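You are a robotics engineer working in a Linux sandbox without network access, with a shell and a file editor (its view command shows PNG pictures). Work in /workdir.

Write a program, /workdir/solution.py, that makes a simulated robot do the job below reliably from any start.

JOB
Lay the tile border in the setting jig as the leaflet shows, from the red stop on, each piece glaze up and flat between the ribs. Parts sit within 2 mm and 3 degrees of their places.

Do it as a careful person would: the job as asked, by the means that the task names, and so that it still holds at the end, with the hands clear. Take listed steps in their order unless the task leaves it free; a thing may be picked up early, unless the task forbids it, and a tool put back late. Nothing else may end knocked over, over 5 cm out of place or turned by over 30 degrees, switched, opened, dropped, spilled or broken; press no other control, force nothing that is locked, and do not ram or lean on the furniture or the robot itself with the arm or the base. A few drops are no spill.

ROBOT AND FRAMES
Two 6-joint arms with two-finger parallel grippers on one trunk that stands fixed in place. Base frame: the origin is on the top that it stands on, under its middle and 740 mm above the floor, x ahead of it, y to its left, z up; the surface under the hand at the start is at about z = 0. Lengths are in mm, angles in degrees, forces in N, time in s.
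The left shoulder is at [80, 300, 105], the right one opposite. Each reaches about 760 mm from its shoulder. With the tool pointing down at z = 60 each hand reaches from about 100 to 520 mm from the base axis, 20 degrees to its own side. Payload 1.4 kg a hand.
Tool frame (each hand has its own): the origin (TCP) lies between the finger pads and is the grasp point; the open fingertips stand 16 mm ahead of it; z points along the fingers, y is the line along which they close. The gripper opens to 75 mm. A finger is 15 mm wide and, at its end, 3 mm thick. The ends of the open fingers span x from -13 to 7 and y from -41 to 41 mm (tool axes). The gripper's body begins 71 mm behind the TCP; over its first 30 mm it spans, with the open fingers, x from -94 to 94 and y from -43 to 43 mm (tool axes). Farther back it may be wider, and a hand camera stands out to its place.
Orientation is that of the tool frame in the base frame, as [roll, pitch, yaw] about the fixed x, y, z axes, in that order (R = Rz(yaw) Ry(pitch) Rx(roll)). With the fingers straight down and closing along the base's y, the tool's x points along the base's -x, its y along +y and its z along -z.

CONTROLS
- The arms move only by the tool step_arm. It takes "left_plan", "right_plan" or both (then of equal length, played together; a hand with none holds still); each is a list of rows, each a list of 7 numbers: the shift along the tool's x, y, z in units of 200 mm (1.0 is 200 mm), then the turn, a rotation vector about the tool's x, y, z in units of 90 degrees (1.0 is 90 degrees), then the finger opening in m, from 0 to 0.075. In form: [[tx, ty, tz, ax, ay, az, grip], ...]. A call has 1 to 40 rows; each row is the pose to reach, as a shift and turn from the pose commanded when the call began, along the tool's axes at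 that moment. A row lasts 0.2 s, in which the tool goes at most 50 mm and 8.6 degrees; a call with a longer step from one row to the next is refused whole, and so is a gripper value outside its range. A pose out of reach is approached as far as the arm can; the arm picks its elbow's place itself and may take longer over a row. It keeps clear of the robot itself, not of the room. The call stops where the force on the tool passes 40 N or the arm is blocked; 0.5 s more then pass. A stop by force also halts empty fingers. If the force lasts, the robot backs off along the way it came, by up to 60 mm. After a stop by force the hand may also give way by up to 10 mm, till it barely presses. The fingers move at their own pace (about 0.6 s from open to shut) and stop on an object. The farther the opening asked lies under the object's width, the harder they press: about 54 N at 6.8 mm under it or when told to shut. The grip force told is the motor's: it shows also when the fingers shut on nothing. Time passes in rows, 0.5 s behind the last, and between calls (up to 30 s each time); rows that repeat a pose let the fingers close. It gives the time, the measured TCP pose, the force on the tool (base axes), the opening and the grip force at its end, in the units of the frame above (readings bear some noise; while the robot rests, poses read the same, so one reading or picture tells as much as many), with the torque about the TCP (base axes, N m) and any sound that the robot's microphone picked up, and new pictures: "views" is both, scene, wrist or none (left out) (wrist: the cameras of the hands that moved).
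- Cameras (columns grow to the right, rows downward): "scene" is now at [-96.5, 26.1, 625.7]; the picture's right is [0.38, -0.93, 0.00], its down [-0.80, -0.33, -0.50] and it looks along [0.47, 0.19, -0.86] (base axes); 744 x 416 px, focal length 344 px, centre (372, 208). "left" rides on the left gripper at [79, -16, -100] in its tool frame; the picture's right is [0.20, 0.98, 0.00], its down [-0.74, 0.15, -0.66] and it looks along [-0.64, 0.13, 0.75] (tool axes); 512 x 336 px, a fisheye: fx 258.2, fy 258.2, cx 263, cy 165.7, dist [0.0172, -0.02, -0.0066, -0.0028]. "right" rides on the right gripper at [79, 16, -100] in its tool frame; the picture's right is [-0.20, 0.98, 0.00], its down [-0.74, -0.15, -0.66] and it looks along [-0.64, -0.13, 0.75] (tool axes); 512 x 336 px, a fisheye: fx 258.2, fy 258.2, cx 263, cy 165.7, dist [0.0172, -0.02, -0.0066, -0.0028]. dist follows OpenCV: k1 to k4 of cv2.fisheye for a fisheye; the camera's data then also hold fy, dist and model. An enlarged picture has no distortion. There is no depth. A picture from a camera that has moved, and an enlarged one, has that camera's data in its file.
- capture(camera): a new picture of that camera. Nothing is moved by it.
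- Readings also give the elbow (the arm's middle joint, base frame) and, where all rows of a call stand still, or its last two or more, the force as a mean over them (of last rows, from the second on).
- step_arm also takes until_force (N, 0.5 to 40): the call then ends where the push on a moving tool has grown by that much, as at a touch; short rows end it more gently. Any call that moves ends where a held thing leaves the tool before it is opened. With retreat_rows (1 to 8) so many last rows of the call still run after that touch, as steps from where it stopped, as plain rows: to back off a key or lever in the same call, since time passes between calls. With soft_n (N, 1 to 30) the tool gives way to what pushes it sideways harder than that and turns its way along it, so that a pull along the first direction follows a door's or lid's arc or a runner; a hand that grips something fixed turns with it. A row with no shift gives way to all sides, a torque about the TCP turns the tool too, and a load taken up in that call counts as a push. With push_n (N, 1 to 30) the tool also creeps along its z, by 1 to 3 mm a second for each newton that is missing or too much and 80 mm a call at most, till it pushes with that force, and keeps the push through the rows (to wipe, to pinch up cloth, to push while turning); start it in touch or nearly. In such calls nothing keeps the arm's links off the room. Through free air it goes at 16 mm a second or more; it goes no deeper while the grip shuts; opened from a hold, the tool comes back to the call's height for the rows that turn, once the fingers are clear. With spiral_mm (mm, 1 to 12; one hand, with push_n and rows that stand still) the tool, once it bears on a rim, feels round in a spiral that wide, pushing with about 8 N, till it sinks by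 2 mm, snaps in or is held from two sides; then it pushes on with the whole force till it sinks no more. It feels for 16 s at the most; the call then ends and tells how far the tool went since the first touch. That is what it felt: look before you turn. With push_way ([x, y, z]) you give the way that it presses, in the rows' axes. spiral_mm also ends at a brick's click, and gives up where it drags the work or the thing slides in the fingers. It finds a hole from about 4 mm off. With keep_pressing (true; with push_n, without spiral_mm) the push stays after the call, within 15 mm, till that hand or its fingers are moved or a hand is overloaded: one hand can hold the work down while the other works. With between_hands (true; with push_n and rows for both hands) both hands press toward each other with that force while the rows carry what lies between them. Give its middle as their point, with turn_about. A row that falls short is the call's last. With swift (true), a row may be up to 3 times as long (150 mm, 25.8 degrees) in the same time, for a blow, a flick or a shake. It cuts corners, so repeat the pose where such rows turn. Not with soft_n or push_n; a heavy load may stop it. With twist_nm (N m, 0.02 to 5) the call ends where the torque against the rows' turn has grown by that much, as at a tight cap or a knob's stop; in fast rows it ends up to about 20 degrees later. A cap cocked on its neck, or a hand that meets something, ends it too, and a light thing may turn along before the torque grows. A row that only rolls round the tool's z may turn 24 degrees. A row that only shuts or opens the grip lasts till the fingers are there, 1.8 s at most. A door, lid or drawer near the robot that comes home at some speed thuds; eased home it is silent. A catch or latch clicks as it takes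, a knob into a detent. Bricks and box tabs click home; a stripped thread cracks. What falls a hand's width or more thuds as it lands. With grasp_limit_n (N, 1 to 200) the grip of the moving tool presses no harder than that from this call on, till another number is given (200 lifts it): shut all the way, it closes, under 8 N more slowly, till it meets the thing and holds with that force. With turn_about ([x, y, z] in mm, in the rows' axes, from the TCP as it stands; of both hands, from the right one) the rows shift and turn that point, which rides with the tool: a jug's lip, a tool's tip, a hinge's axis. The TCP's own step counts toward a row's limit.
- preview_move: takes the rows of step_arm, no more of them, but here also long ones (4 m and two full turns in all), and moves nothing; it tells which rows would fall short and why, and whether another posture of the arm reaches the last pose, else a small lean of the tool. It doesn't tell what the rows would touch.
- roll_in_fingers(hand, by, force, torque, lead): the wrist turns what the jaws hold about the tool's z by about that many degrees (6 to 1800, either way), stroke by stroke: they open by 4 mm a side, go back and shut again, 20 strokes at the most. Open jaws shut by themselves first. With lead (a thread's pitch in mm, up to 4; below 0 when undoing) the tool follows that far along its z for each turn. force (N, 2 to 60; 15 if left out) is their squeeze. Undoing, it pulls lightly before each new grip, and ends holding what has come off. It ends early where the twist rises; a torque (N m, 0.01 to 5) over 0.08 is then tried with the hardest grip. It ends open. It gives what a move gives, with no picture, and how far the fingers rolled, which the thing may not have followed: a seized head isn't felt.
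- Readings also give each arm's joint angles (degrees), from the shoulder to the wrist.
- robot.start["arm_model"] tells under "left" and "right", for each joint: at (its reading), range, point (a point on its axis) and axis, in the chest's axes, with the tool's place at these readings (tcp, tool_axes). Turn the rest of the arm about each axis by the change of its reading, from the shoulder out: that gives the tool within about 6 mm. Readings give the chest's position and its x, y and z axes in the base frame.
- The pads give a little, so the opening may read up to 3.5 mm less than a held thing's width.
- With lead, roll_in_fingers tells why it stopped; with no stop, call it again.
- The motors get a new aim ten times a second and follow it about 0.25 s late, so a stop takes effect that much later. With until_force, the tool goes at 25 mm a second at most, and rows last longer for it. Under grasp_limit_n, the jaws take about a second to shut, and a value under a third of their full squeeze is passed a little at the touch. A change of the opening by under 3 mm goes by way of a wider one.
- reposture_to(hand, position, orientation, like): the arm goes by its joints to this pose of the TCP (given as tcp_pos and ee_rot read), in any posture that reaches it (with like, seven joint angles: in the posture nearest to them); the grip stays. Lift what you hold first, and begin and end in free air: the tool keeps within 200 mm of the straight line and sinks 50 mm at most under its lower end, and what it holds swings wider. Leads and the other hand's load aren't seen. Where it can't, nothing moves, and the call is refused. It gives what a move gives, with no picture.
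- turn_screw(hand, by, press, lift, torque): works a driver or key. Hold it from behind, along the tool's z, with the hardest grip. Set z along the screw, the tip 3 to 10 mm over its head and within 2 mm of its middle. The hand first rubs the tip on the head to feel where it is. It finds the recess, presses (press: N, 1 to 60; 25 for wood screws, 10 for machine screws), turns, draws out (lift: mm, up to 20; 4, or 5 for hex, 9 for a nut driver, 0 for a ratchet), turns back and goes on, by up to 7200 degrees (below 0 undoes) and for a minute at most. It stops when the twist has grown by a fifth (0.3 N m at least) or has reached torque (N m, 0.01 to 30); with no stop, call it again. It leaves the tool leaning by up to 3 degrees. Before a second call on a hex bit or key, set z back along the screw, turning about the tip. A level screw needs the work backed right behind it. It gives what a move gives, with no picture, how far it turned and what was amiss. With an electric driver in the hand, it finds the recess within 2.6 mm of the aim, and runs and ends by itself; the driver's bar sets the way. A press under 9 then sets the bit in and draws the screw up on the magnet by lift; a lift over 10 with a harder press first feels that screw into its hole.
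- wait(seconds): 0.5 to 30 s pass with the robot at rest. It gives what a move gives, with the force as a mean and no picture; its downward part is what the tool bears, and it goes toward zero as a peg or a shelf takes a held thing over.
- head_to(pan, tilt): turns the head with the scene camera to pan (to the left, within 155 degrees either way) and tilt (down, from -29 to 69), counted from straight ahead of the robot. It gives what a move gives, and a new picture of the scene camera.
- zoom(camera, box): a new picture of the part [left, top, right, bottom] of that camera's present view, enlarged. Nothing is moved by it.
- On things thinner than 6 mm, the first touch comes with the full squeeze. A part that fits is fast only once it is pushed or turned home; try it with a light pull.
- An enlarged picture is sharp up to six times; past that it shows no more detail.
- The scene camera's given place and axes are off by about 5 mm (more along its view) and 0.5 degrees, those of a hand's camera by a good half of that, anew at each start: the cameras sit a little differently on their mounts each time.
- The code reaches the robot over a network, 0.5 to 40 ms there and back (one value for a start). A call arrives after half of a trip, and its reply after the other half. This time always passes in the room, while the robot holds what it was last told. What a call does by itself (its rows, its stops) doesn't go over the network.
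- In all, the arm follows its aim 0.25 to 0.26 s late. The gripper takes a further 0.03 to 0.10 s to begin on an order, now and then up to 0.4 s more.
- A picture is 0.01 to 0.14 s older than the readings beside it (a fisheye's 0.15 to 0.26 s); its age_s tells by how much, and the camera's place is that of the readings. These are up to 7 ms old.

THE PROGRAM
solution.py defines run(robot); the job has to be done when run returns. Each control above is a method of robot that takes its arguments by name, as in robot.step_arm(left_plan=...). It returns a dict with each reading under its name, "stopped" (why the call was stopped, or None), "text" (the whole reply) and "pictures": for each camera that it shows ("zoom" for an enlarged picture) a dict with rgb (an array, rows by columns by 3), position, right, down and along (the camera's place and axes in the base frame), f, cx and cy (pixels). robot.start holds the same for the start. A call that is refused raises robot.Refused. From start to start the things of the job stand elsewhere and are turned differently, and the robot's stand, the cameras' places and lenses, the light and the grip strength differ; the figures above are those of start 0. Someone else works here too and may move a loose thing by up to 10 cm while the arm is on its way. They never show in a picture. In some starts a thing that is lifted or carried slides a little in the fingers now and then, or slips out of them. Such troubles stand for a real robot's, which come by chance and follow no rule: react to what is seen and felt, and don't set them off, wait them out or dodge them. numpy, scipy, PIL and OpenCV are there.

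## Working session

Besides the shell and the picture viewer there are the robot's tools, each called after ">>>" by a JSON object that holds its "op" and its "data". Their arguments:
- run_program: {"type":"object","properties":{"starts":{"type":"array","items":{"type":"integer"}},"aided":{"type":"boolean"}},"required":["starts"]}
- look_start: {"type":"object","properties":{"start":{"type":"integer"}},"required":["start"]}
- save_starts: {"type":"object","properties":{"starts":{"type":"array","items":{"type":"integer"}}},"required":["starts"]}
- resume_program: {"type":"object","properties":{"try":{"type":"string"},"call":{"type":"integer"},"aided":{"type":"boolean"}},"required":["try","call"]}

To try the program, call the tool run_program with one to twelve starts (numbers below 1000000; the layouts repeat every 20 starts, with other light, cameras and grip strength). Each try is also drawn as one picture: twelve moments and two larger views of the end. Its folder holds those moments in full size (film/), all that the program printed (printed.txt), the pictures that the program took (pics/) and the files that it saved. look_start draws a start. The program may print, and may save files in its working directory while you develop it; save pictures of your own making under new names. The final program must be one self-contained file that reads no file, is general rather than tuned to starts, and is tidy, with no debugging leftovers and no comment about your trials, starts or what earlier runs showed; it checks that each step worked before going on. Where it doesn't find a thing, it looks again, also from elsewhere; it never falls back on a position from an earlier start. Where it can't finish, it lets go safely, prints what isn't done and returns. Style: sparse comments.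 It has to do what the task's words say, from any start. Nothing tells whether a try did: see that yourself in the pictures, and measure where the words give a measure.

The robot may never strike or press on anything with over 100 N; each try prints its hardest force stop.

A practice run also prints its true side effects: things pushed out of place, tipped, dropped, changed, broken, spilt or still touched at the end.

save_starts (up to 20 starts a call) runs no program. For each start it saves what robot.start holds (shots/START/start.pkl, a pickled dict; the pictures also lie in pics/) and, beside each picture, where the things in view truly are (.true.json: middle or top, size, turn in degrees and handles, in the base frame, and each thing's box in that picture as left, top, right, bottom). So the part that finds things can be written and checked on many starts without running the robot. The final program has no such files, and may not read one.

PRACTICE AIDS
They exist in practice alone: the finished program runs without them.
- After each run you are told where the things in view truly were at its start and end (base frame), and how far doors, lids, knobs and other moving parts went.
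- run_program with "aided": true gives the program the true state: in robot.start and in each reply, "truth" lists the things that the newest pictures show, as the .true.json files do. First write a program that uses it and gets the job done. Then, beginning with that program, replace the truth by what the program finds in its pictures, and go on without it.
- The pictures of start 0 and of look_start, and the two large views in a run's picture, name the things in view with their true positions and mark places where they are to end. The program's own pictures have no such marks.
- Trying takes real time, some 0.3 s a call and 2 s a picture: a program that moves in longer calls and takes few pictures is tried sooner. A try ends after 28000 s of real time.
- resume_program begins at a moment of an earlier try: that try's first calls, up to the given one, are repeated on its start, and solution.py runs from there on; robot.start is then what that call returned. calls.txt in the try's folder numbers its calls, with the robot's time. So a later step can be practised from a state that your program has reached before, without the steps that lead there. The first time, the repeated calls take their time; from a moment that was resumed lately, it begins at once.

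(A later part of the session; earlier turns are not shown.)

```bash
cd /workdir && cat src/a_geometry.py src/b_vision.py
```

```text
"""Lays the tile border in the setting jig.

The head camera finds the jig and the pieces. Each arm calibrates itself on the jig's ribs, and the hand cameras
measure every grasp and every placement. Pieces out of the laying arm's reach are passed over by way of the table.
Lengths are in mm, angles in radians.
"""
import itertools
from contextlib import suppress
from dataclasses import dataclass

import cv2
import numpy as np
from scipy import ndimage
from scipy.linalg import block_diag
from scipy.spatial import ConvexHull
from scipy.spatial.transform import Rotation

DEG = np.pi / 180
inv = np.linalg.inv
norm = np.linalg.norm

# The leaflet's order from the red stop on; the two liners follow.
BORDER = [("blue", "narrow"), ("white", "square"), ("orange", "narrow"), ("green", "square"),
          ("orange", "narrow"), ("white", "square"), ("blue", "narrow"), ("green", "square"),
          ("black", "liner"), ("black", "liner")]
SIZE = {"narrow": (23, 48, 12), "square": (48, 48, 12), "liner": (308, 16, 22), "fallen liner": (308, 22, 16)}
JOINT = 3.4
JIG_SIZE = (340, 124, 31)
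JIG_FLOOR = 22.0
TRAY_FLOOR = 4.0
BOUNDS = np.cumsum([0] + [SIZE[form][0] + JOINT for _, form in BORDER[:8]])
BOUNDS = BOUNDS - BOUNDS[-1] / 2
SLOTS = [(x, 0, 0) for x in (BOUNDS[1:] + BOUNDS[:-1]) / 2] + [(0, s * (32 + JOINT), 0) for s in (-1, 1)]


# ---------------------------------------------------------------- geometry

def shift(x=0.0, y=0.0, z=0.0):
    T = np.eye(4)
    T[:3, 3] = x, y, z
    return T


def turn(axis, angle):
    T = np.eye(4)
    i, j = (axis + 1) % 3, (axis + 2) % 3
    T[i, i] = T[j, j] = np.cos(angle)
    T[j, i] = np.sin(angle)
    T[i, j] = -T[j, i]
    return T


def flat_pose(x, y, z, yaw):
    return shift(x, y, z) @ turn(2, yaw)


def from_vector(v):
    T = shift(*v[:3])
    T[:3, :3] = Rotation.from_rotvec(v[3:]).as_matrix()
    return T


def to_vector(T):
    return np.r_[T[:3, 3], Rotation.from_matrix(T[:3, :3]).as_rotvec()]


def apply(T, X):
    return np.asarray(X, float) @ T[:3, :3].T + T[:3, 3]


def yaw_of(T):
    return np.arctan2(T[1, 0], T[0, 0])


def pose_distance(A, B):
    return norm(to_vector(inv(A) @ B) * np.repeat([1, 150], 3))


def spread(xy, z, tilt, yaw):
    """Standard deviations of a pose, the angles given in degrees."""
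    return np.array([xy, xy, z, tilt * DEG, tilt * DEG, yaw * DEG])


def corners(T, size):
    return apply(T, [(i * size[0] / 2, j * size[1] / 2, 0) for i in (-1, 1) for j in (-1, 1)])


def box_distance(T, size, X):
    """Distance, seen from above, from the points X to a box."""
    local = (np.asarray(X)[..., :2] - T[:2, 3]) @ turn(2, yaw_of(T))[:2, :2]
    return norm(np.maximum(abs(local) - np.array(size[:2]) / 2, 0), axis=-1)


# ---------------------------------------------------------------- pictures and edge models

ANY, YELLOW, DARK = range(3)
TILE_BEVEL, GLAZE_LINE = 0.9, 9.8
MIRRORING, GRAZE = 0.4, 0.78


class View:
    """An undistorted picture and its camera's pose."""

    def __init__(self, picture, pose=None):
        self.rgb = picture["rgb"].astype(np.float32)
        self.f, self.centre = picture["f"], np.array([picture["cx"], picture["cy"]])
        self.pose = camera_pose(picture) if pose is None else pose
        self.blocked = np.zeros(self.rgb.shape[:2], np.uint8)

    def project(self, X):
        c = apply(inv(self.pose), X)
        return c[..., :2] / np.maximum(c[..., 2:], 1e-3) * self.f + self.centre

    def sample(self, image, pixels):
        """Values of the image at the pixels, and which of these lie inside it."""
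        p = (pixels - 0.5).astype(np.float32)
        inside = ((p >= 0) & (p <= np.array(image.shape[1::-1]) - 1)).all(-1)
        rows = p.reshape(-1, p.shape[-2], 2)
        values = cv2.remap(image, rows[..., 0], rows[..., 1], cv2.INTER_LINEAR, borderMode=cv2.BORDER_REPLICATE)
        return values.reshape(p.shape[:-1] + image.shape[2:]), inside

    def block(self, X):
        """Marks what a convex body with these corners hides."""
        outline = cv2.convexHull(np.clip(self.project(X), -9999, 9999).astype(np.int32))
        cv2.fillConvexPoly(self.blocked, outline, 1)


def camera_pose(picture):
    T = shift(*picture["position"])
    u, _, v = np.linalg.svd(np.array([picture["right"], picture["down"], picture["along"]]).T)
    T[:3, :3] = u @ v
    return T


def yellowness(rgb):
    r, g, b = rgb[..., 0], rgb[..., 1], rgb[..., 2]
    return np.minimum(r, g) - b - 0.5 * abs(r - g)


def edge_points(a, b, outward, kind, step, slack, glazed=False):
    """Rows of (point, half of its stretch, outward direction, kind, slack, glazed, label) along the edge from a to b.
    The whole edge may show a slack's width off its place; a glazed outline may also shrink, as its rim mirrors."""
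    a, b = np.asarray(a, float), np.asarray(b, float)
    n = max(1, round(norm(b - a) / step))
    X = a + (b - a) * (np.arange(n)[:, None] + 0.5) / n
    return np.c_[X, np.tile(np.r_[(b - a) / n * 0.4, outward, kind, slack, glazed, hash((*a, *b))], (n, 1))]


def hidden_by(T, size, eye, X, margin=0.6):
    """Which of the points X a box hides from the eye."""
    e, d = apply(inv(T), eye), (X - eye) @ T[:3, :3] + 1e-9
    half = np.array(size) / 2
    t = (np.array([-half - margin, half + margin])[:, None] + [0, 0, half[2]] - e) / d
    return t.min(0).max(-1) < np.minimum(t.max(0).min(-1), 1)


def outline(hull, eye):
    """The ends and the outward direction of each edge that bounds a convex body as the eye sees it."""
    facing = hull.equations @ np.r_[eye, 1] > 0
    for face in np.flatnonzero(facing):
        for k, other in enumerate(hull.neighbors[face]):
            a, b = hull.points[np.delete(hull.simplices[face], k)]
            if not facing[other] and norm(a - b) > 1.5:
                outward = np.cross(b - a, a - eye)
                yield a, b, outward * np.sign(outward @ (a - hull.points.mean(0))) / norm(outward)


class TileShape:
    """A tile, without the edges under a given height. A shape's origin is the middle of its underside."""

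    def __init__(self, form, lowest=-1):
        self.form, self.half, self.lowest = form, np.array(SIZE[form][:2]) / 2, lowest
        h, bevel = SIZE[form][2], TILE_BEVEL
        rings = ((0, 0), (0, h - bevel), (0.3 * bevel, h - 0.3 * bevel), (bevel, h))
        self.hull = ConvexHull(np.vstack([corners(shift(0, 0, z), 2 * (self.half - cut)) for cut, z in rings]))

    def edges(self, eye):
        rows = [edge_points(a, b, outward, ANY, 2.5, 0.12, min(a[2], b[2]) > GLAZE_LINE)
                for a, b, outward in outline(self.hull, eye)]
        for axis, sign in itertools.product((0, 1), (-1, 1)):
            outward, along = np.eye(3)[axis] * sign, np.eye(3)[1 - axis] * (self.half[1 - axis] - 1)
            middle = outward * self.half[axis] + [0, 0, GLAZE_LINE]
            if (eye - middle) @ outward > 0.15 * norm(eye - middle):
                rows.append(edge_points(middle - along, middle + along, [0, 0, 1], ANY, 2.5, 0.35))
        rows = np.vstack(rows)
        return rows[rows[:, 2] > self.lowest]


class LinerShape:
    """A liner's dark outline. Seen from above, its flat sides mirror their surroundings and do not count."""

    def __init__(self, form, ends):
        self.form, self.ends, (length, width, height) = form, ends, SIZE[form]
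        self.shoulder = height - width / 2
        arc = [(width / 2 * np.cos(t), self.shoulder + width / 2 * np.sin(t)) for t in np.linspace(0, np.pi, 13)]
        self.hull, self.undercut = (
            ConvexHull([(x, y, z) for x in (-length / 2, length / 2) for y, z in arc + [(-foot, 0), (foot, 0)]])
            for foot in (width / 2, width / 2 - MIRRORING * self.shoulder))

    def edges(self, eye):
        rows, steep = [], abs(eye[1]) < MIRRORING * (eye[2] - self.shoulder)
        for a, b, outward in outline(self.undercut if steep else self.hull, eye):
            if norm(a - b) < 99:
                rows += [edge_points(a, b, outward, DARK, 1.4, 0.12, True)] * self.ends
            elif a[2] > self.shoulder:
                rows.append(edge_points(a, b, outward, DARK, 8, 0.12, True))
            else:
                rows.append(edge_points(a, b, outward, DARK, 12, 0.8 if a[2] else 1.5))
        rows = np.vstack(rows)
        rays = rows[:, :3] - eye
        return rows[abs(rays[:, 0]) < GRAZE * norm(rays, axis=1)]


SHAPES = {form: LinerShape(form, False) if "liner" in form else TileShape(form) for form in SIZE}
WHOLE = {**SHAPES, "liner": LinerShape("liner", True)}
TOPS = {form: TileShape(form, 6) for form in ("narrow", "square")}


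class JigShape:
    """The yellow ribs and frame, with the pieces laid so far; the origin is the middle of the floor."""

    def __init__(self, laid=()):
        self.laid = dict(laid)
        rib = np.array([[-0.9, 0], [-0.9, 3.2], [0, 4], [0.9, 3.2], [0.9, 0]])
        frame = np.array([[0, 0], [0, 5.9], [-4.3, 5.9], [-4.4, 0]])
        self.bars = [(1, 22, rib + [x, 0]) for x in BOUNDS[1:-1]]
        for sign in (-1, 1):
            self.bars += [(0, 152, rib + [sign * (24 + JOINT / 2), 0]),
                          (0, 153, (frame + [48.6, 0]) * [sign, 1]), (1, 43, (frame + [159.1, 0]) * [sign, 1])]

    def edges(self, eye):
        rows = []
        for axis, half, section in self.bars:
            along, across = np.eye(3)[axis] * half, np.eye(3)[1 - axis]
            angle = np.arctan2(section[:, 0] - eye[1 - axis], eye[2] - section[:, 1])
            for sign, k in ((-1, angle.argmin()), (1, angle.argmax())):
                if section[k, 1] > 0:
                    middle = across * section[k, 0] + [0, 0, section[k, 1]]
                    rows.append(edge_points(middle - along, middle + along, across * sign, YELLOW, 6, 0.06))
        rows = np.vstack(rows)
        owner = np.full(len(rows), -1)
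        for slot, T in self.laid.items():
            if BORDER[slot][1] != "liner":
                E = TOPS[BORDER[slot][1]].edges(apply(inv(T), eye))[::2]
                turned = [E[:, k:k + 3] @ T[:3, :3].T for k in (3, 6)]
                traits = E[:, 9:] * [1, 0, 1, 1] + [0, 0.4, 0, 1e9 * slot]
                rows = np.r_[rows, np.c_[apply(T, E[:, :3]), *turned, traits]]
                owner = np.r_[owner, np.full(len(E), slot)]
        keep = np.ones(len(rows), bool)
        for slot, T in self.laid.items():
            keep &= (owner == slot) | ~hidden_by(T, SIZE[BORDER[slot][1]], eye, rows[:, :3], 0.3)
        return rows[keep]


# ---------------------------------------------------------------- fitting a model to pictures

@dataclass
class Fit:
    pose: np.ndarray
    information: np.ndarray
    points: np.ndarray
    found: np.ndarray

    def support(self, where=slice(None)):
        """The share of the expected edge points that the pictures bear out."""
        found = self.found[where]
        return found.sum() / max(len(found), 6)


def trace(view, shape, T, pivot, sigma, least, boxes):
    """Edge strength across each visible model edge, and how a change of the pose moves that edge."""
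    eye = view.pose[:3, 3]
    E = shape.edges(apply(inv(T), eye))
    X = apply(T, E[:, :3])
    at = view.project(X)
    blocked, keep = view.sample(view.blocked, at)
    keep &= blocked == 0
    for box, size in boxes:
        keep &= ~hidden_by(box, size, eye, X)
    E, X, at = E[keep], X[keep], at[keep]
    if not len(E):
        return None
    along = view.project(apply(T, E[:, :3] + E[:, 3:6] * 0.1)) * 10 - at * 10
    normal = along[:, ::-1] * [-1, 1] / (norm(along, axis=1, keepdims=True) + 1e-9)
    normal *= np.sign(((view.project(apply(T, E[:, :3] + E[:, 6:9] * 0.1)) - at) * normal).sum(1))[:, None]
    moved = [apply(T @ pivot @ from_vector(step) @ inv(pivot), E[:, :3]) for step in np.eye(6) * 1e-4]
    jacobian = np.array([((view.project(Y) - at) * normal).sum(1) for Y in moved]).T / 1e-4
    reach = int(np.clip(3 * np.percentile(norm(jacobian * sigma, axis=1), 80), least, 130))
    offsets = np.arange(-reach - 1, reach + 1.1, 0.5)
    grid = (at[:, None, None] + np.linspace(-1, 1, 5)[:, None, None] * along[:, None, None]
            + offsets[:, None] * normal[:, None, None])
    profile = view.sample(view.rgb, grid)[0].mean(1)
    inner, outer = profile[:, :-4], profile[:, 4:]
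    level = 0.5 * (inner + outer).mean(-1) + 0.3 * np.median(view.rgb[::8, ::8]) + 5
    kind = E[:, 9:10]
    yellower, darker = yellowness(inner) - yellowness(outer), (outer - inner).mean(-1)
    strength = np.select([kind == YELLOW, kind == DARK], [yellower, darker], norm(outer - inner, axis=-1)) / level
    scale = view.f / norm(X - eye, axis=1, keepdims=True)
    bias = np.c_[0.5 * E[:, 11:12] * scale, (E[:, 12:] == np.unique(E[:, 12])) * np.hypot(E[:, 10:11] * scale, 0.1)]
    return E[:, :3], jacobian, np.maximum(strength, 0), reach, bias


def anneal(traces, sigma):
    """The change of pose that lays the most model points on edges."""
    rng = np.random.default_rng(0)
    V = rng.normal(size=(3000, 6)) * sigma * 1.3
    for stage in range(9):
        noise, score = 0.35 * 0.7 ** stage, -0.5 * ((V / sigma) ** 2).sum(1) / 300
        for _, jacobian, strength, reach, _ in traces:
            peaks = np.where(strength >= ndimage.maximum_filter1d(strength, 5, axis=1), np.tanh(strength / 0.25), 0)
            width = max(2.5, noise * reach * 0.5)
            bell = -np.minimum((np.arange(-int(width * 2), int(width * 2) + 1) / width) ** 2 / 2, 9)[None]
            soft = np.exp(ndimage.grey_dilation(np.log(peaks + 1e-4), structure=bell))
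            index = np.clip(np.rint((V @ jacobian.T + reach) * 2).astype(int), 0, 4 * reach)
            score += soft[np.arange(len(soft)), index].sum(1) / sum(len(t[0]) for t in traces)
        best = V[np.argsort(-score)[:50]]
        V = np.r_[best, np.repeat(best, 20, 0) + rng.normal(size=(1000, 6)) * sigma * noise]
    return best[0]


def polish(traces, away, sigma):
    """A robust least-squares step of the pose, whose prior lies a step of -away from it, to the nearest edges."""
    points, jacobian, strength = (np.concatenate([t[k] for t in traces]) for k in range(3))
    jacobian = np.c_[jacobian, np.concatenate([t[4][:, 0] for t in traces]), block_diag(*[t[4][:, 1:] for t in traces])]
    offsets, rows = np.arange(-4, 4.1, 0.5), np.arange(len(points))
    k = (strength * np.exp(-offsets ** 2 / 10))[:, 1:-1].argmax(1) + 1
    for _ in range(2):
        k = np.clip(k + np.argmax([strength[rows, k + d] for d in (-1, 0, 1)], 0) - 1, 1, len(offsets) - 2)
    a, b, c = (strength[rows, k + d] for d in (-1, 0, 1))
    offset = offsets[k] + 0.25 * np.clip((c - a) / np.maximum(2 * b - a - c, 1e-6), -1, 1)
    biases = np.ones(jacobian.shape[1] - 6)
    prior, away, step, seen = np.r_[sigma ** -2, biases], np.r_[away, 0 * biases], np.zeros(jacobian.shape[1]), b > 0.07
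    for scale in (2.0, 1.4, 1.0, 0.7, 0.7):
        weight = 2 * seen * np.minimum(b / 0.2, 1) / (1 + ((offset - jacobian @ step) / scale) ** 2) ** 2
        H = jacobian.T @ (jacobian * weight[:, None])
        step = np.linalg.solve(H + np.diag(prior), jacobian.T @ (weight * offset) - prior * away)
    information = H[:6, :6] - H[:6, 6:] @ np.linalg.solve(H[6:, 6:] + np.diag(biases), H[6:, :6])
    return step[:6], Fit(None, information, points, seen & (abs(offset - jacobian @ step) < 0.8))


def fit(shape, T, views, sigma, pivot=(0, 0, 0), boxes=(), search=2):
    """Refines the pose T, which is known to within sigma about the pivot, so that the shape matches the views."""
    pivot, prior = shift(*pivot), T
    result = Fit(T, np.zeros((6, 6)), np.zeros((0, 3)), np.zeros(0, bool))
    for stage in range(search + 3):
        width = sigma * 0.5 ** stage if stage < search else 0
        traces = [t for view in views if (t := trace(view, shape, T, pivot, width, 4, boxes))]
        if not traces:
            break
        if stage < search:
            step = anneal(traces, width)
        else:
            step, result = polish(traces, to_vector(inv(prior @ pivot) @ T @ pivot), sigma)
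        T = result.pose = T @ pivot @ from_vector(step) @ inv(pivot)
    return result
```

```bash
cd /workdir && cat src/c_arm.py
```

```text
# ---------------------------------------------------------------- the arms' geometry

BASES = {"left": np.array([60, 300, 105]), "right": np.array([60, -300, 105])}
# Each joint's place on the link before it, and its axis.
LINKS = [(shift(), 2), (shift(20), 1), (shift(0, 0, 264), 1),
         (shift(245, 0, 60), 1), (shift(0, 0, -74), 0), (shift(), 2)]
DOWN = turn(1, np.pi)
TOOL = shift(-44, 0, -166.3) @ DOWN
LIMITS = np.array([[-148, -88, -58, -178, -88, -118], [148, 118, 85, -2, 88, 118]]) * DEG
MASSES = [(1, 1.4, (0, 0, 130)), (2, 1.0, (125, 0, 50)), (3, 0.45, (0, 0, -50)), (5, 0.9, (-10, 0, -60))]
TIP = 16.4
TIP_CORNERS = np.array([(-1, 0, TIP), (6, 0, TIP)])
APEX = np.array([6.3, 1.4, 15.7])
FINGER = np.array([(x, y, z) for z, xs, ys in ((16.5, (-2, 7), (-0.7, 3.5)), (-8, (-20, 7), (-0.7, 10)),
                                               (-55, (-52, 12), (-0.7, 26))) for x in xs for y in ys])
OPEN = 75.0
TOUCH = 18


def link_poses(side, q):
    poses = [shift(*BASES[side])]
    for (offset, axis), angle in zip(LINKS, q):
        poses.append(poses[-1] @ offset @ turn(axis, angle))
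    return poses[1:]


def forward(side, q):
    return link_poses(side, q)[-1] @ TOOL


def inverse(side, T):
    """Joint angles for a tool pose; the elbow comes out straight if it is too far."""
    wrist = T @ inv(TOOL)
    w = wrist[:3, 3] - BASES[side]
    azimuth = np.arctan2(w[1], w[0])
    M = turn(2, -azimuth) @ wrist
    pitch = np.arctan2(M[0, 2], M[2, 2])
    x, z = np.hypot(w[0], w[1]) - 20 + 74 * np.sin(pitch), w[2] + 74 * np.cos(pitch)
    upper, lower = 264, np.hypot(245, 60)
    bend = np.arccos(np.clip((x * x + z * z - upper ** 2 - lower ** 2) / (2 * upper * lower), -1, 1))
    shoulder = np.arctan2(x, z) - np.arctan2(lower * np.sin(bend), upper + lower * np.cos(bend))
    elbow = bend - np.arctan2(245, 60)
    return np.array([azimuth, shoulder, elbow, pitch - shoulder - elbow, np.arcsin(np.clip(-M[1, 2], -1, 1)),
                     np.arctan2(M[1, 0], M[1, 1])])


def tip_height(T):
    return apply(T, TIP_CORNERS)[:, 2].min()


def joint_margin(q):
    return min((q - LIMITS[0]).min(), (LIMITS[1] - q).min()) / DEG


def gravity_torques(side, q):
    poses, torques = link_poses(side, q), np.zeros(6)
    for link, mass, centre in MASSES:
        at = apply(poses[link], centre)
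        for k in range(1, link + 1):
            lever, axis = at - poses[k][:3, 3], poses[k][:3, LINKS[k][1]]
            torques[k] += 0.00981 * mass * (lever[0] * axis[1] - lever[1] * axis[0])
    return torques


def to_polar(side, T):
    """Azimuth, radius and height about an arm's base, and the hand's spin, pitch and roll."""
    x, y = T[:2, 3] - BASES[side][:2]
    azimuth = np.arctan2(y, x)
    angles = Rotation.from_matrix((turn(2, -azimuth) @ T @ DOWN)[:3, :3]).as_euler("ZYX")
    return np.r_[azimuth, np.hypot(x, y), T[2, 3], angles]


def from_polar(side, c):
    return flat_pose(*BASES[side][:2], c[2], c[0]) @ shift(c[1]) @ turn(2, c[3]) @ turn(1, c[4]) @ turn(0, c[5]) @ DOWN


def steps_between(A, B, length, angle):
    v = to_vector(inv(A) @ B)
    return int(max(norm(v[:3]) / length, norm(v[3:]) / angle)) + 1


def line(A, B, length=20, angle=5 * DEG):
    v, n = to_vector(inv(A) @ B), steps_between(A, B, length, angle)
    return [A @ from_vector(v * k / n) for k in range(1, n + 1)]


def arc(side, a, b, pace):
    """Poses from one polar pose to another, with a soft start and stop."""
    d = abs(b - a)
    way, swing = np.hypot(d[0] * max(a[1], b[1]), norm(d[1:3])), abs((b - a)[[0, 3]].sum()) + d[4:].sum()
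    n = int(1.5 / pace * max(way / 38, swing / (7.5 * DEG), d[3] / (12 * DEG))) + 1
    s = np.arange(1, n + 1) / n
    return [from_polar(side, a + (b - a) * t) for t in s * s * (3 - 2 * s)]


# ---------------------------------------------------------------- self-calibration

FOOT, OFFSET, SAG, MOUNT, STRAY = (slice(k, k + 6) for k in range(0, 30, 6))
TARGET = slice(30, 34)


class Estimator:
    """A Kalman filter over the errors of an arm (its foot's pose, joint offsets and sag, its camera's mount, and what
    these leave unexplained at the present pose) and the place (x, y, z, yaw) of the thing that it is working on."""

    def __init__(self, side, camera):
        self.side, self.nominal_camera = side, camera
        self.mean, self.covariance = np.zeros(34), np.zeros((34, 34))
        self.reset(FOOT, [0, 0, 0, 0, -0.7 * DEG, 0], spread(4, 1.5, 0.5, 0))
        self.reset(OFFSET, 0, np.array([1.2, 1, 1.2, 2.5, 2.5, 3]) * DEG)
        self.reset(SAG, np.array([0, 0.02, 0.02, 0.8, 0.5, 0]) * DEG, np.array([0, 0.06, 0.08, 0.4, 0.5, 0]) * DEG)
        self.reset(MOUNT, 0, spread(2.5, 4, 0.4, 0.4))

    def reset(self, part, mean, sigma):
        self.mean[part] = mean
        self.covariance[part], self.covariance[:, part] = 0, 0
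        self.covariance[part, part] = np.diag(np.square(sigma))

    def aim(self, T, xy, z, yaw):
        self.reset(TARGET, [*T[:3, 3], yaw_of(T)], [xy, xy, z, yaw * DEG])

    def target(self):
        return flat_pose(*self.mean[TARGET])

    def tool(self, q, x):
        q = q + x[OFFSET] + x[SAG] * gravity_torques(self.side, q)
        return self.foot(x) @ forward(self.side, q) @ from_vector(x[STRAY])

    def foot(self, x):
        return shift(*BASES[self.side]) @ from_vector(x[FOOT]) @ shift(*-BASES[self.side])

    def camera(self, x):
        return self.nominal_camera @ from_vector(x[MOUNT])

    def joints_for(self, T):
        """The joint readings at which the tool truly is at T."""
        x = self.mean
        q = inverse(self.side, inv(self.foot(x)) @ T @ inv(from_vector(x[STRAY]))) - x[OFFSET]
        return q - x[SAG] * gravity_torques(self.side, q)

    def linearise(self, residual, x):
        r = residual(x)
        return r, np.array([residual(x + d) - r for d in np.eye(len(x)) * 1e-5]).T / 1e-5

    def update(self, residual, noise, gate=40):
        """Takes in a measurement unless it is too unlikely."""
        x, P = self.mean, self.covariance
        for _ in range(3):
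            r, J = self.linearise(residual, x)
            weight, innovation = inv(J @ P @ J.T + noise), J @ (x - self.mean) - r
            x = self.mean + P @ J.T @ weight @ innovation
        if innovation @ weight @ innovation > gate:
            return False
        self.mean, self.covariance = x, P - P @ J.T @ weight @ J @ P
        return True

    def discrepancy(self, q, seen, pivot):
        """The residual between the target's pose as the camera saw it and as the state predicts it."""
        P = shift(*pivot)
        return lambda x: to_vector(inv(flat_pose(*x[TARGET]) @ P) @ self.tool(q, x) @ self.camera(x) @ seen @ P)

    def uncertainty(self, q, pivot):
        expected = inv(self.tool(q, self.mean) @ self.camera(self.mean)) @ self.target()
        J = self.linearise(self.discrepancy(q, expected, pivot), self.mean)[1]
        return np.sqrt(np.diag(J @ self.covariance @ J.T))


def find_fingertips(views):
    """Pixels of the two open fingers' tips, which are the topmost things that stay dark in all the views."""
    brightest = np.max([view.rgb.mean(-1) for view in views], 0)
    view, tips = views[0], []
    for sign in (-1, 1):
        apex = APEX * [1, sign, 1] + [0, sign * OPEN / 2, 0]
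        u, v = view.project(apply(view.pose @ inv(view.mount), apex))
        left, top = int(u) - 45, int(v) - 40
        patch = cv2.resize(brightest[top:top + 100, left:left + 90], None, fx=4, fy=4, interpolation=cv2.INTER_LINEAR)
        labels = ndimage.label(patch < np.percentile(patch, [3, 50]).mean())[0]
        rows, columns = np.nonzero(labels == np.bincount(labels[-1], minlength=2)[1:].argmax() + 1)
        if len(rows) and rows.min() > 0:
            tips.append((apex, np.array([columns[rows < rows.min() + 12].mean() + 0.5, rows.min()]) / 4 + [left, top]))
    return tips


# ---------------------------------------------------------------- an arm

# How far a held piece may be from where it was gripped, if it stayed and if it slid, and the rounds of search.
TILE_PLAY = [((0.7, 0.5, 0.5, 0.6, 0.7, 0.6), 1), ((2.5, 0.5, 2, 1.2, 3.5, 1.2), 2)]
LINER_PLAY = [((0.1, 0.4, 0.3, 0.3, 0.8, 0.3), 1), ((0.1, 0.4, 1, 0.3, 3, 0.4), 2)]


class Trouble(Exception):
    """A step did not work out; the job goes on after a new look."""


class Arm:
    """Moves in true poses, as far as the estimator knows them. It keeps the piece that it holds, that piece's pose in
    the tool's frame (hold), and the jig's pose as its own camera last measured it."""

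    def __init__(self, robot, side):
        self.robot, self.side = robot, side
        self.grip, self.held, self.hold, self.first_hold, self.jig = OPEN, None, None, None, None
        self.read(robot.start)
        self.estimator = Estimator(side, inv(self.reading) @ camera_pose(robot.start["pictures"][side]))
        self.command, self.in_step, self.lead = self.reading, False, np.zeros(6)

    def read(self, reply):
        self.reading = shift(*reply[self.side + "_tcp_pos"])
        self.reading[:3, :3] = Rotation.from_euler("xyz", reply[self.side + "_ee_rot"], degrees=True).as_matrix()
        self.q = inverse(self.side, self.reading)
        self.opening, self.joints = reply[self.side + "_opening"], list(reply[self.side + "_joint angles"])

    def pose(self):
        return self.estimator.tool(self.q, self.estimator.mean)

    def margin(self, T):
        return joint_margin(self.estimator.joints_for(T))

    def follow(self, poses, **options):
        """Runs through the poses; false if the arm was stopped or fell short."""
        return self.send([forward(self.side, self.estimator.joints_for(T) + self.lead) for T in poses], **options)

    def send(self, commands, **options):
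        commands = [T for A, B in zip([self.command] + commands, commands) for T in line(A, B, 48, 8.4 * DEG)]
        commands += commands[-1:] * 2
        for first in range(0, len(commands), 20):
            batch = commands[first:first + 20]
            rows = [to_vector(inv(self.command) @ T) / np.repeat([200, 90 * DEG], 3) for T in batch]
            plan = [[*map(float, row), self.grip / 1000] for row in rows]
            reply = self.robot.step_arm(**{self.side + "_plan": plan}, **options)
            self.read(reply)
            if reply["stopped"] or "out of reach" in reply["text"]:
                self.command, self.in_step, self.lead = self.reading, False, np.zeros(6)
                return False
            self.command = batch[-1]
        return True

    def resume(self):
        """The commanded pose is unknown at first and after a stop, and it drifts; this sets it."""
        if not self.in_step:
            self.command, self.in_step = self.reading, True
            angles = Rotation.from_matrix(self.reading[:3, :3]).as_euler("xyz", degrees=True)
            self.read(self.robot.reposture_to(hand=self.side, position=self.reading[:3, 3].tolist(),
                                              orientation=angles.tolist(), like=self.joints))

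    def move(self, T, **options):
        """Moves in a straight line."""
        self.resume()
        start = self.estimator.tool(inverse(self.side, self.command) - self.lead, self.estimator.mean)
        return self.follow(line(start, T, 12), **options)

    def settle(self, T, tolerance, lever, vertical=2.0):
        """Moves to T and leads the command until the sticking joints rest near enough to it. The tolerance holds
        sideways for points up to a lever's length from the TCP."""
        for attempt in range(12):
            if not self.move(T, until_force=TOUCH):
                return False
            error = T[:3, 3] - self.pose()[:3, 3]
            twist = abs(to_vector(inv(self.pose()) @ T)[5])
            if max(norm(error[:2]) / tolerance, twist * lever / tolerance, abs(error[2]) / vertical) < 1 + attempt / 10:
                break
            self.lead = np.clip(self.lead + 0.7 * (self.estimator.joints_for(T) - self.q), -1.5 * DEG, 1.5 * DEG)
        return True

    def sink(self, T):
        """Lowers the tool to T; tells by how much it stays too high."""
        for beyond in (0.7, 2, 3.5):
            if not self.move(shift(0, 0, -beyond) @ T, until_force=TOUCH) or self.pose()[2, 3] - T[2, 3] < 0.8:
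                break
        return self.pose()[2, 3] - T[2, 3]

    def touch(self, T, above=0):
        """Lowers the fingertips, from up to that far above T, till they rest on something; tells by how much they then
        are higher than at T."""
        self.lead, height = np.zeros(6), np.inf
        for beyond in np.arange(4 - above, 14, 3):
            moved = self.move(shift(0, 0, -beyond) @ T, until_force=TOUCH)
            before, height = height, self.pose()[2, 3] - T[2, 3]
            if not moved or height + beyond > 5 and before - height < 1.5:
                break
        return tip_height(self.pose()) - tip_height(T)

    def slide(self, poses, way):
        """Steps through the poses till the tool no longer follows along that way; false if it meets nothing."""
        reached = -np.inf
        for T in poses:
            if not self.move(T, until_force=TOUCH):
                return True
            before, reached = reached, way @ self.pose()[:3, 3]
            if way @ T[:3, 3] - reached > 6 and reached - before < 2:
                return True
        return False

    def note_touch(self):
        """Takes in that the fingertips rest on the surface under the estimator's target."""
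        def residual(x):
            return apply(self.estimator.tool(self.q, x), TIP_CORNERS)[:, 2].min(keepdims=True) - x[TARGET][2]
        return self.estimator.update(residual, np.eye(1) * 0.2 ** 2, gate=12)

    def rise(self, height):
        """Lifts the tool straight up until the fingertips, and what they hold, are at least that high."""
        self.resume()
        T = self.pose()
        lowest = corners(T @ self.hold, self.held.size)[:, 2].min() if self.held else tip_height(T)
        if lowest < height - 3:
            self.lead, goal = np.zeros(6), shift(0, 0, height - lowest) @ T
            if self.move(goal) and self.held:
                self.settle(goal, 4, 0, 3)

    def set_grip(self, opening, **options):
        self.resume()
        self.grip = opening
        return self.send([self.command] * 2, **options)

    def holds(self):
        return self.held is not None and -5 < self.opening - self.held.width(self.hold) < 3

    def check_hold(self):
        if not self.holds():
            raise Trouble(f"the {self.held} is not in the fingers")

    def sight_held(self, view):
        """Measures how the piece sits in the fingers: as it was gripped, unless the view shows that it has slid."""
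        order = [0, 1, 2, 3, 4, 5] if abs(self.hold[1, 0]) < 0.7 else [1, 0, 2, 4, 3, 5]
        stayed, slid = (fit(SHAPES[self.held.form], self.pose() @ self.first_hold, [view],
                            (np.array(sigma) * [1, 1, 1, DEG, DEG, DEG])[order], search=search)
                        for sigma, search in (LINER_PLAY if self.held.form == "liner" else TILE_PLAY))
        best = slid if slid.support() > stayed.support() + 0.1 else stayed
        if best.support() > (0.35 if self.held.form == "liner" else 0.6):
            self.hold = inv(self.pose()) @ best.pose
        elif self.held.form != "liner":
            raise Trouble(f"the {self.held} cannot be made out in the fingers")

    def look(self):
        picture = self.robot.zoom(camera=self.side, box=[135, 0, 391, 256])["pictures"]["zoom"]
        self.estimator.reset(STRAY, 0, spread(0.5, 0.5, 0.2, 0.2))
        view = View(picture)
        view.mount = self.estimator.camera(self.estimator.mean)
        view.pose = self.pose() @ view.mount
        for sign in (-1, 1):
            view.block(apply(self.pose(), (FINGER + [0, self.opening / 2, 0]) * [1, sign, 1]))
        return view

    def measure(self, view, shape, pivot, least, boxes=()):
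        """Finds the estimator's target in the view and corrects both; false if it is not there."""
        estimator = self.estimator
        sigma = np.hypot(estimator.uncertainty(self.q, pivot), spread(0.7, 0.7, 0.2, 0.2))
        search = int(np.clip(np.log2(sigma[:2].max()) + 0.5, 1, 3))
        result = fit(shape, estimator.target(), [view], sigma, pivot, boxes, search)
        if result.support() < least:
            return False
        noise = inv(result.information / 2 + np.diag(spread(99, 99, 99, 99) ** -2))
        noise += np.diag(spread(0.15, 0.2, 0.15, 0.05) ** 2)
        found = estimator.update(estimator.discrepancy(self.q, inv(view.pose) @ result.pose, pivot), noise)
        view.mount = estimator.camera(estimator.mean)
        view.pose = self.pose() @ view.mount
        return found

    def locate_camera(self, views):
        """Corrects the camera's mount by where the fingertips show."""
        tips = find_fingertips(views)

        def residual(x):
            points = apply(inv(self.estimator.camera(x)), [apex for apex, _ in tips])
            return (points[:, :2] / points[:, 2:] * views[0].f + views[0].centre - [pixel for _, pixel in tips]).ravel()
        return len(tips) == 2 and self.estimator.update(residual, np.eye(4) * 0.7 ** 2)
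```

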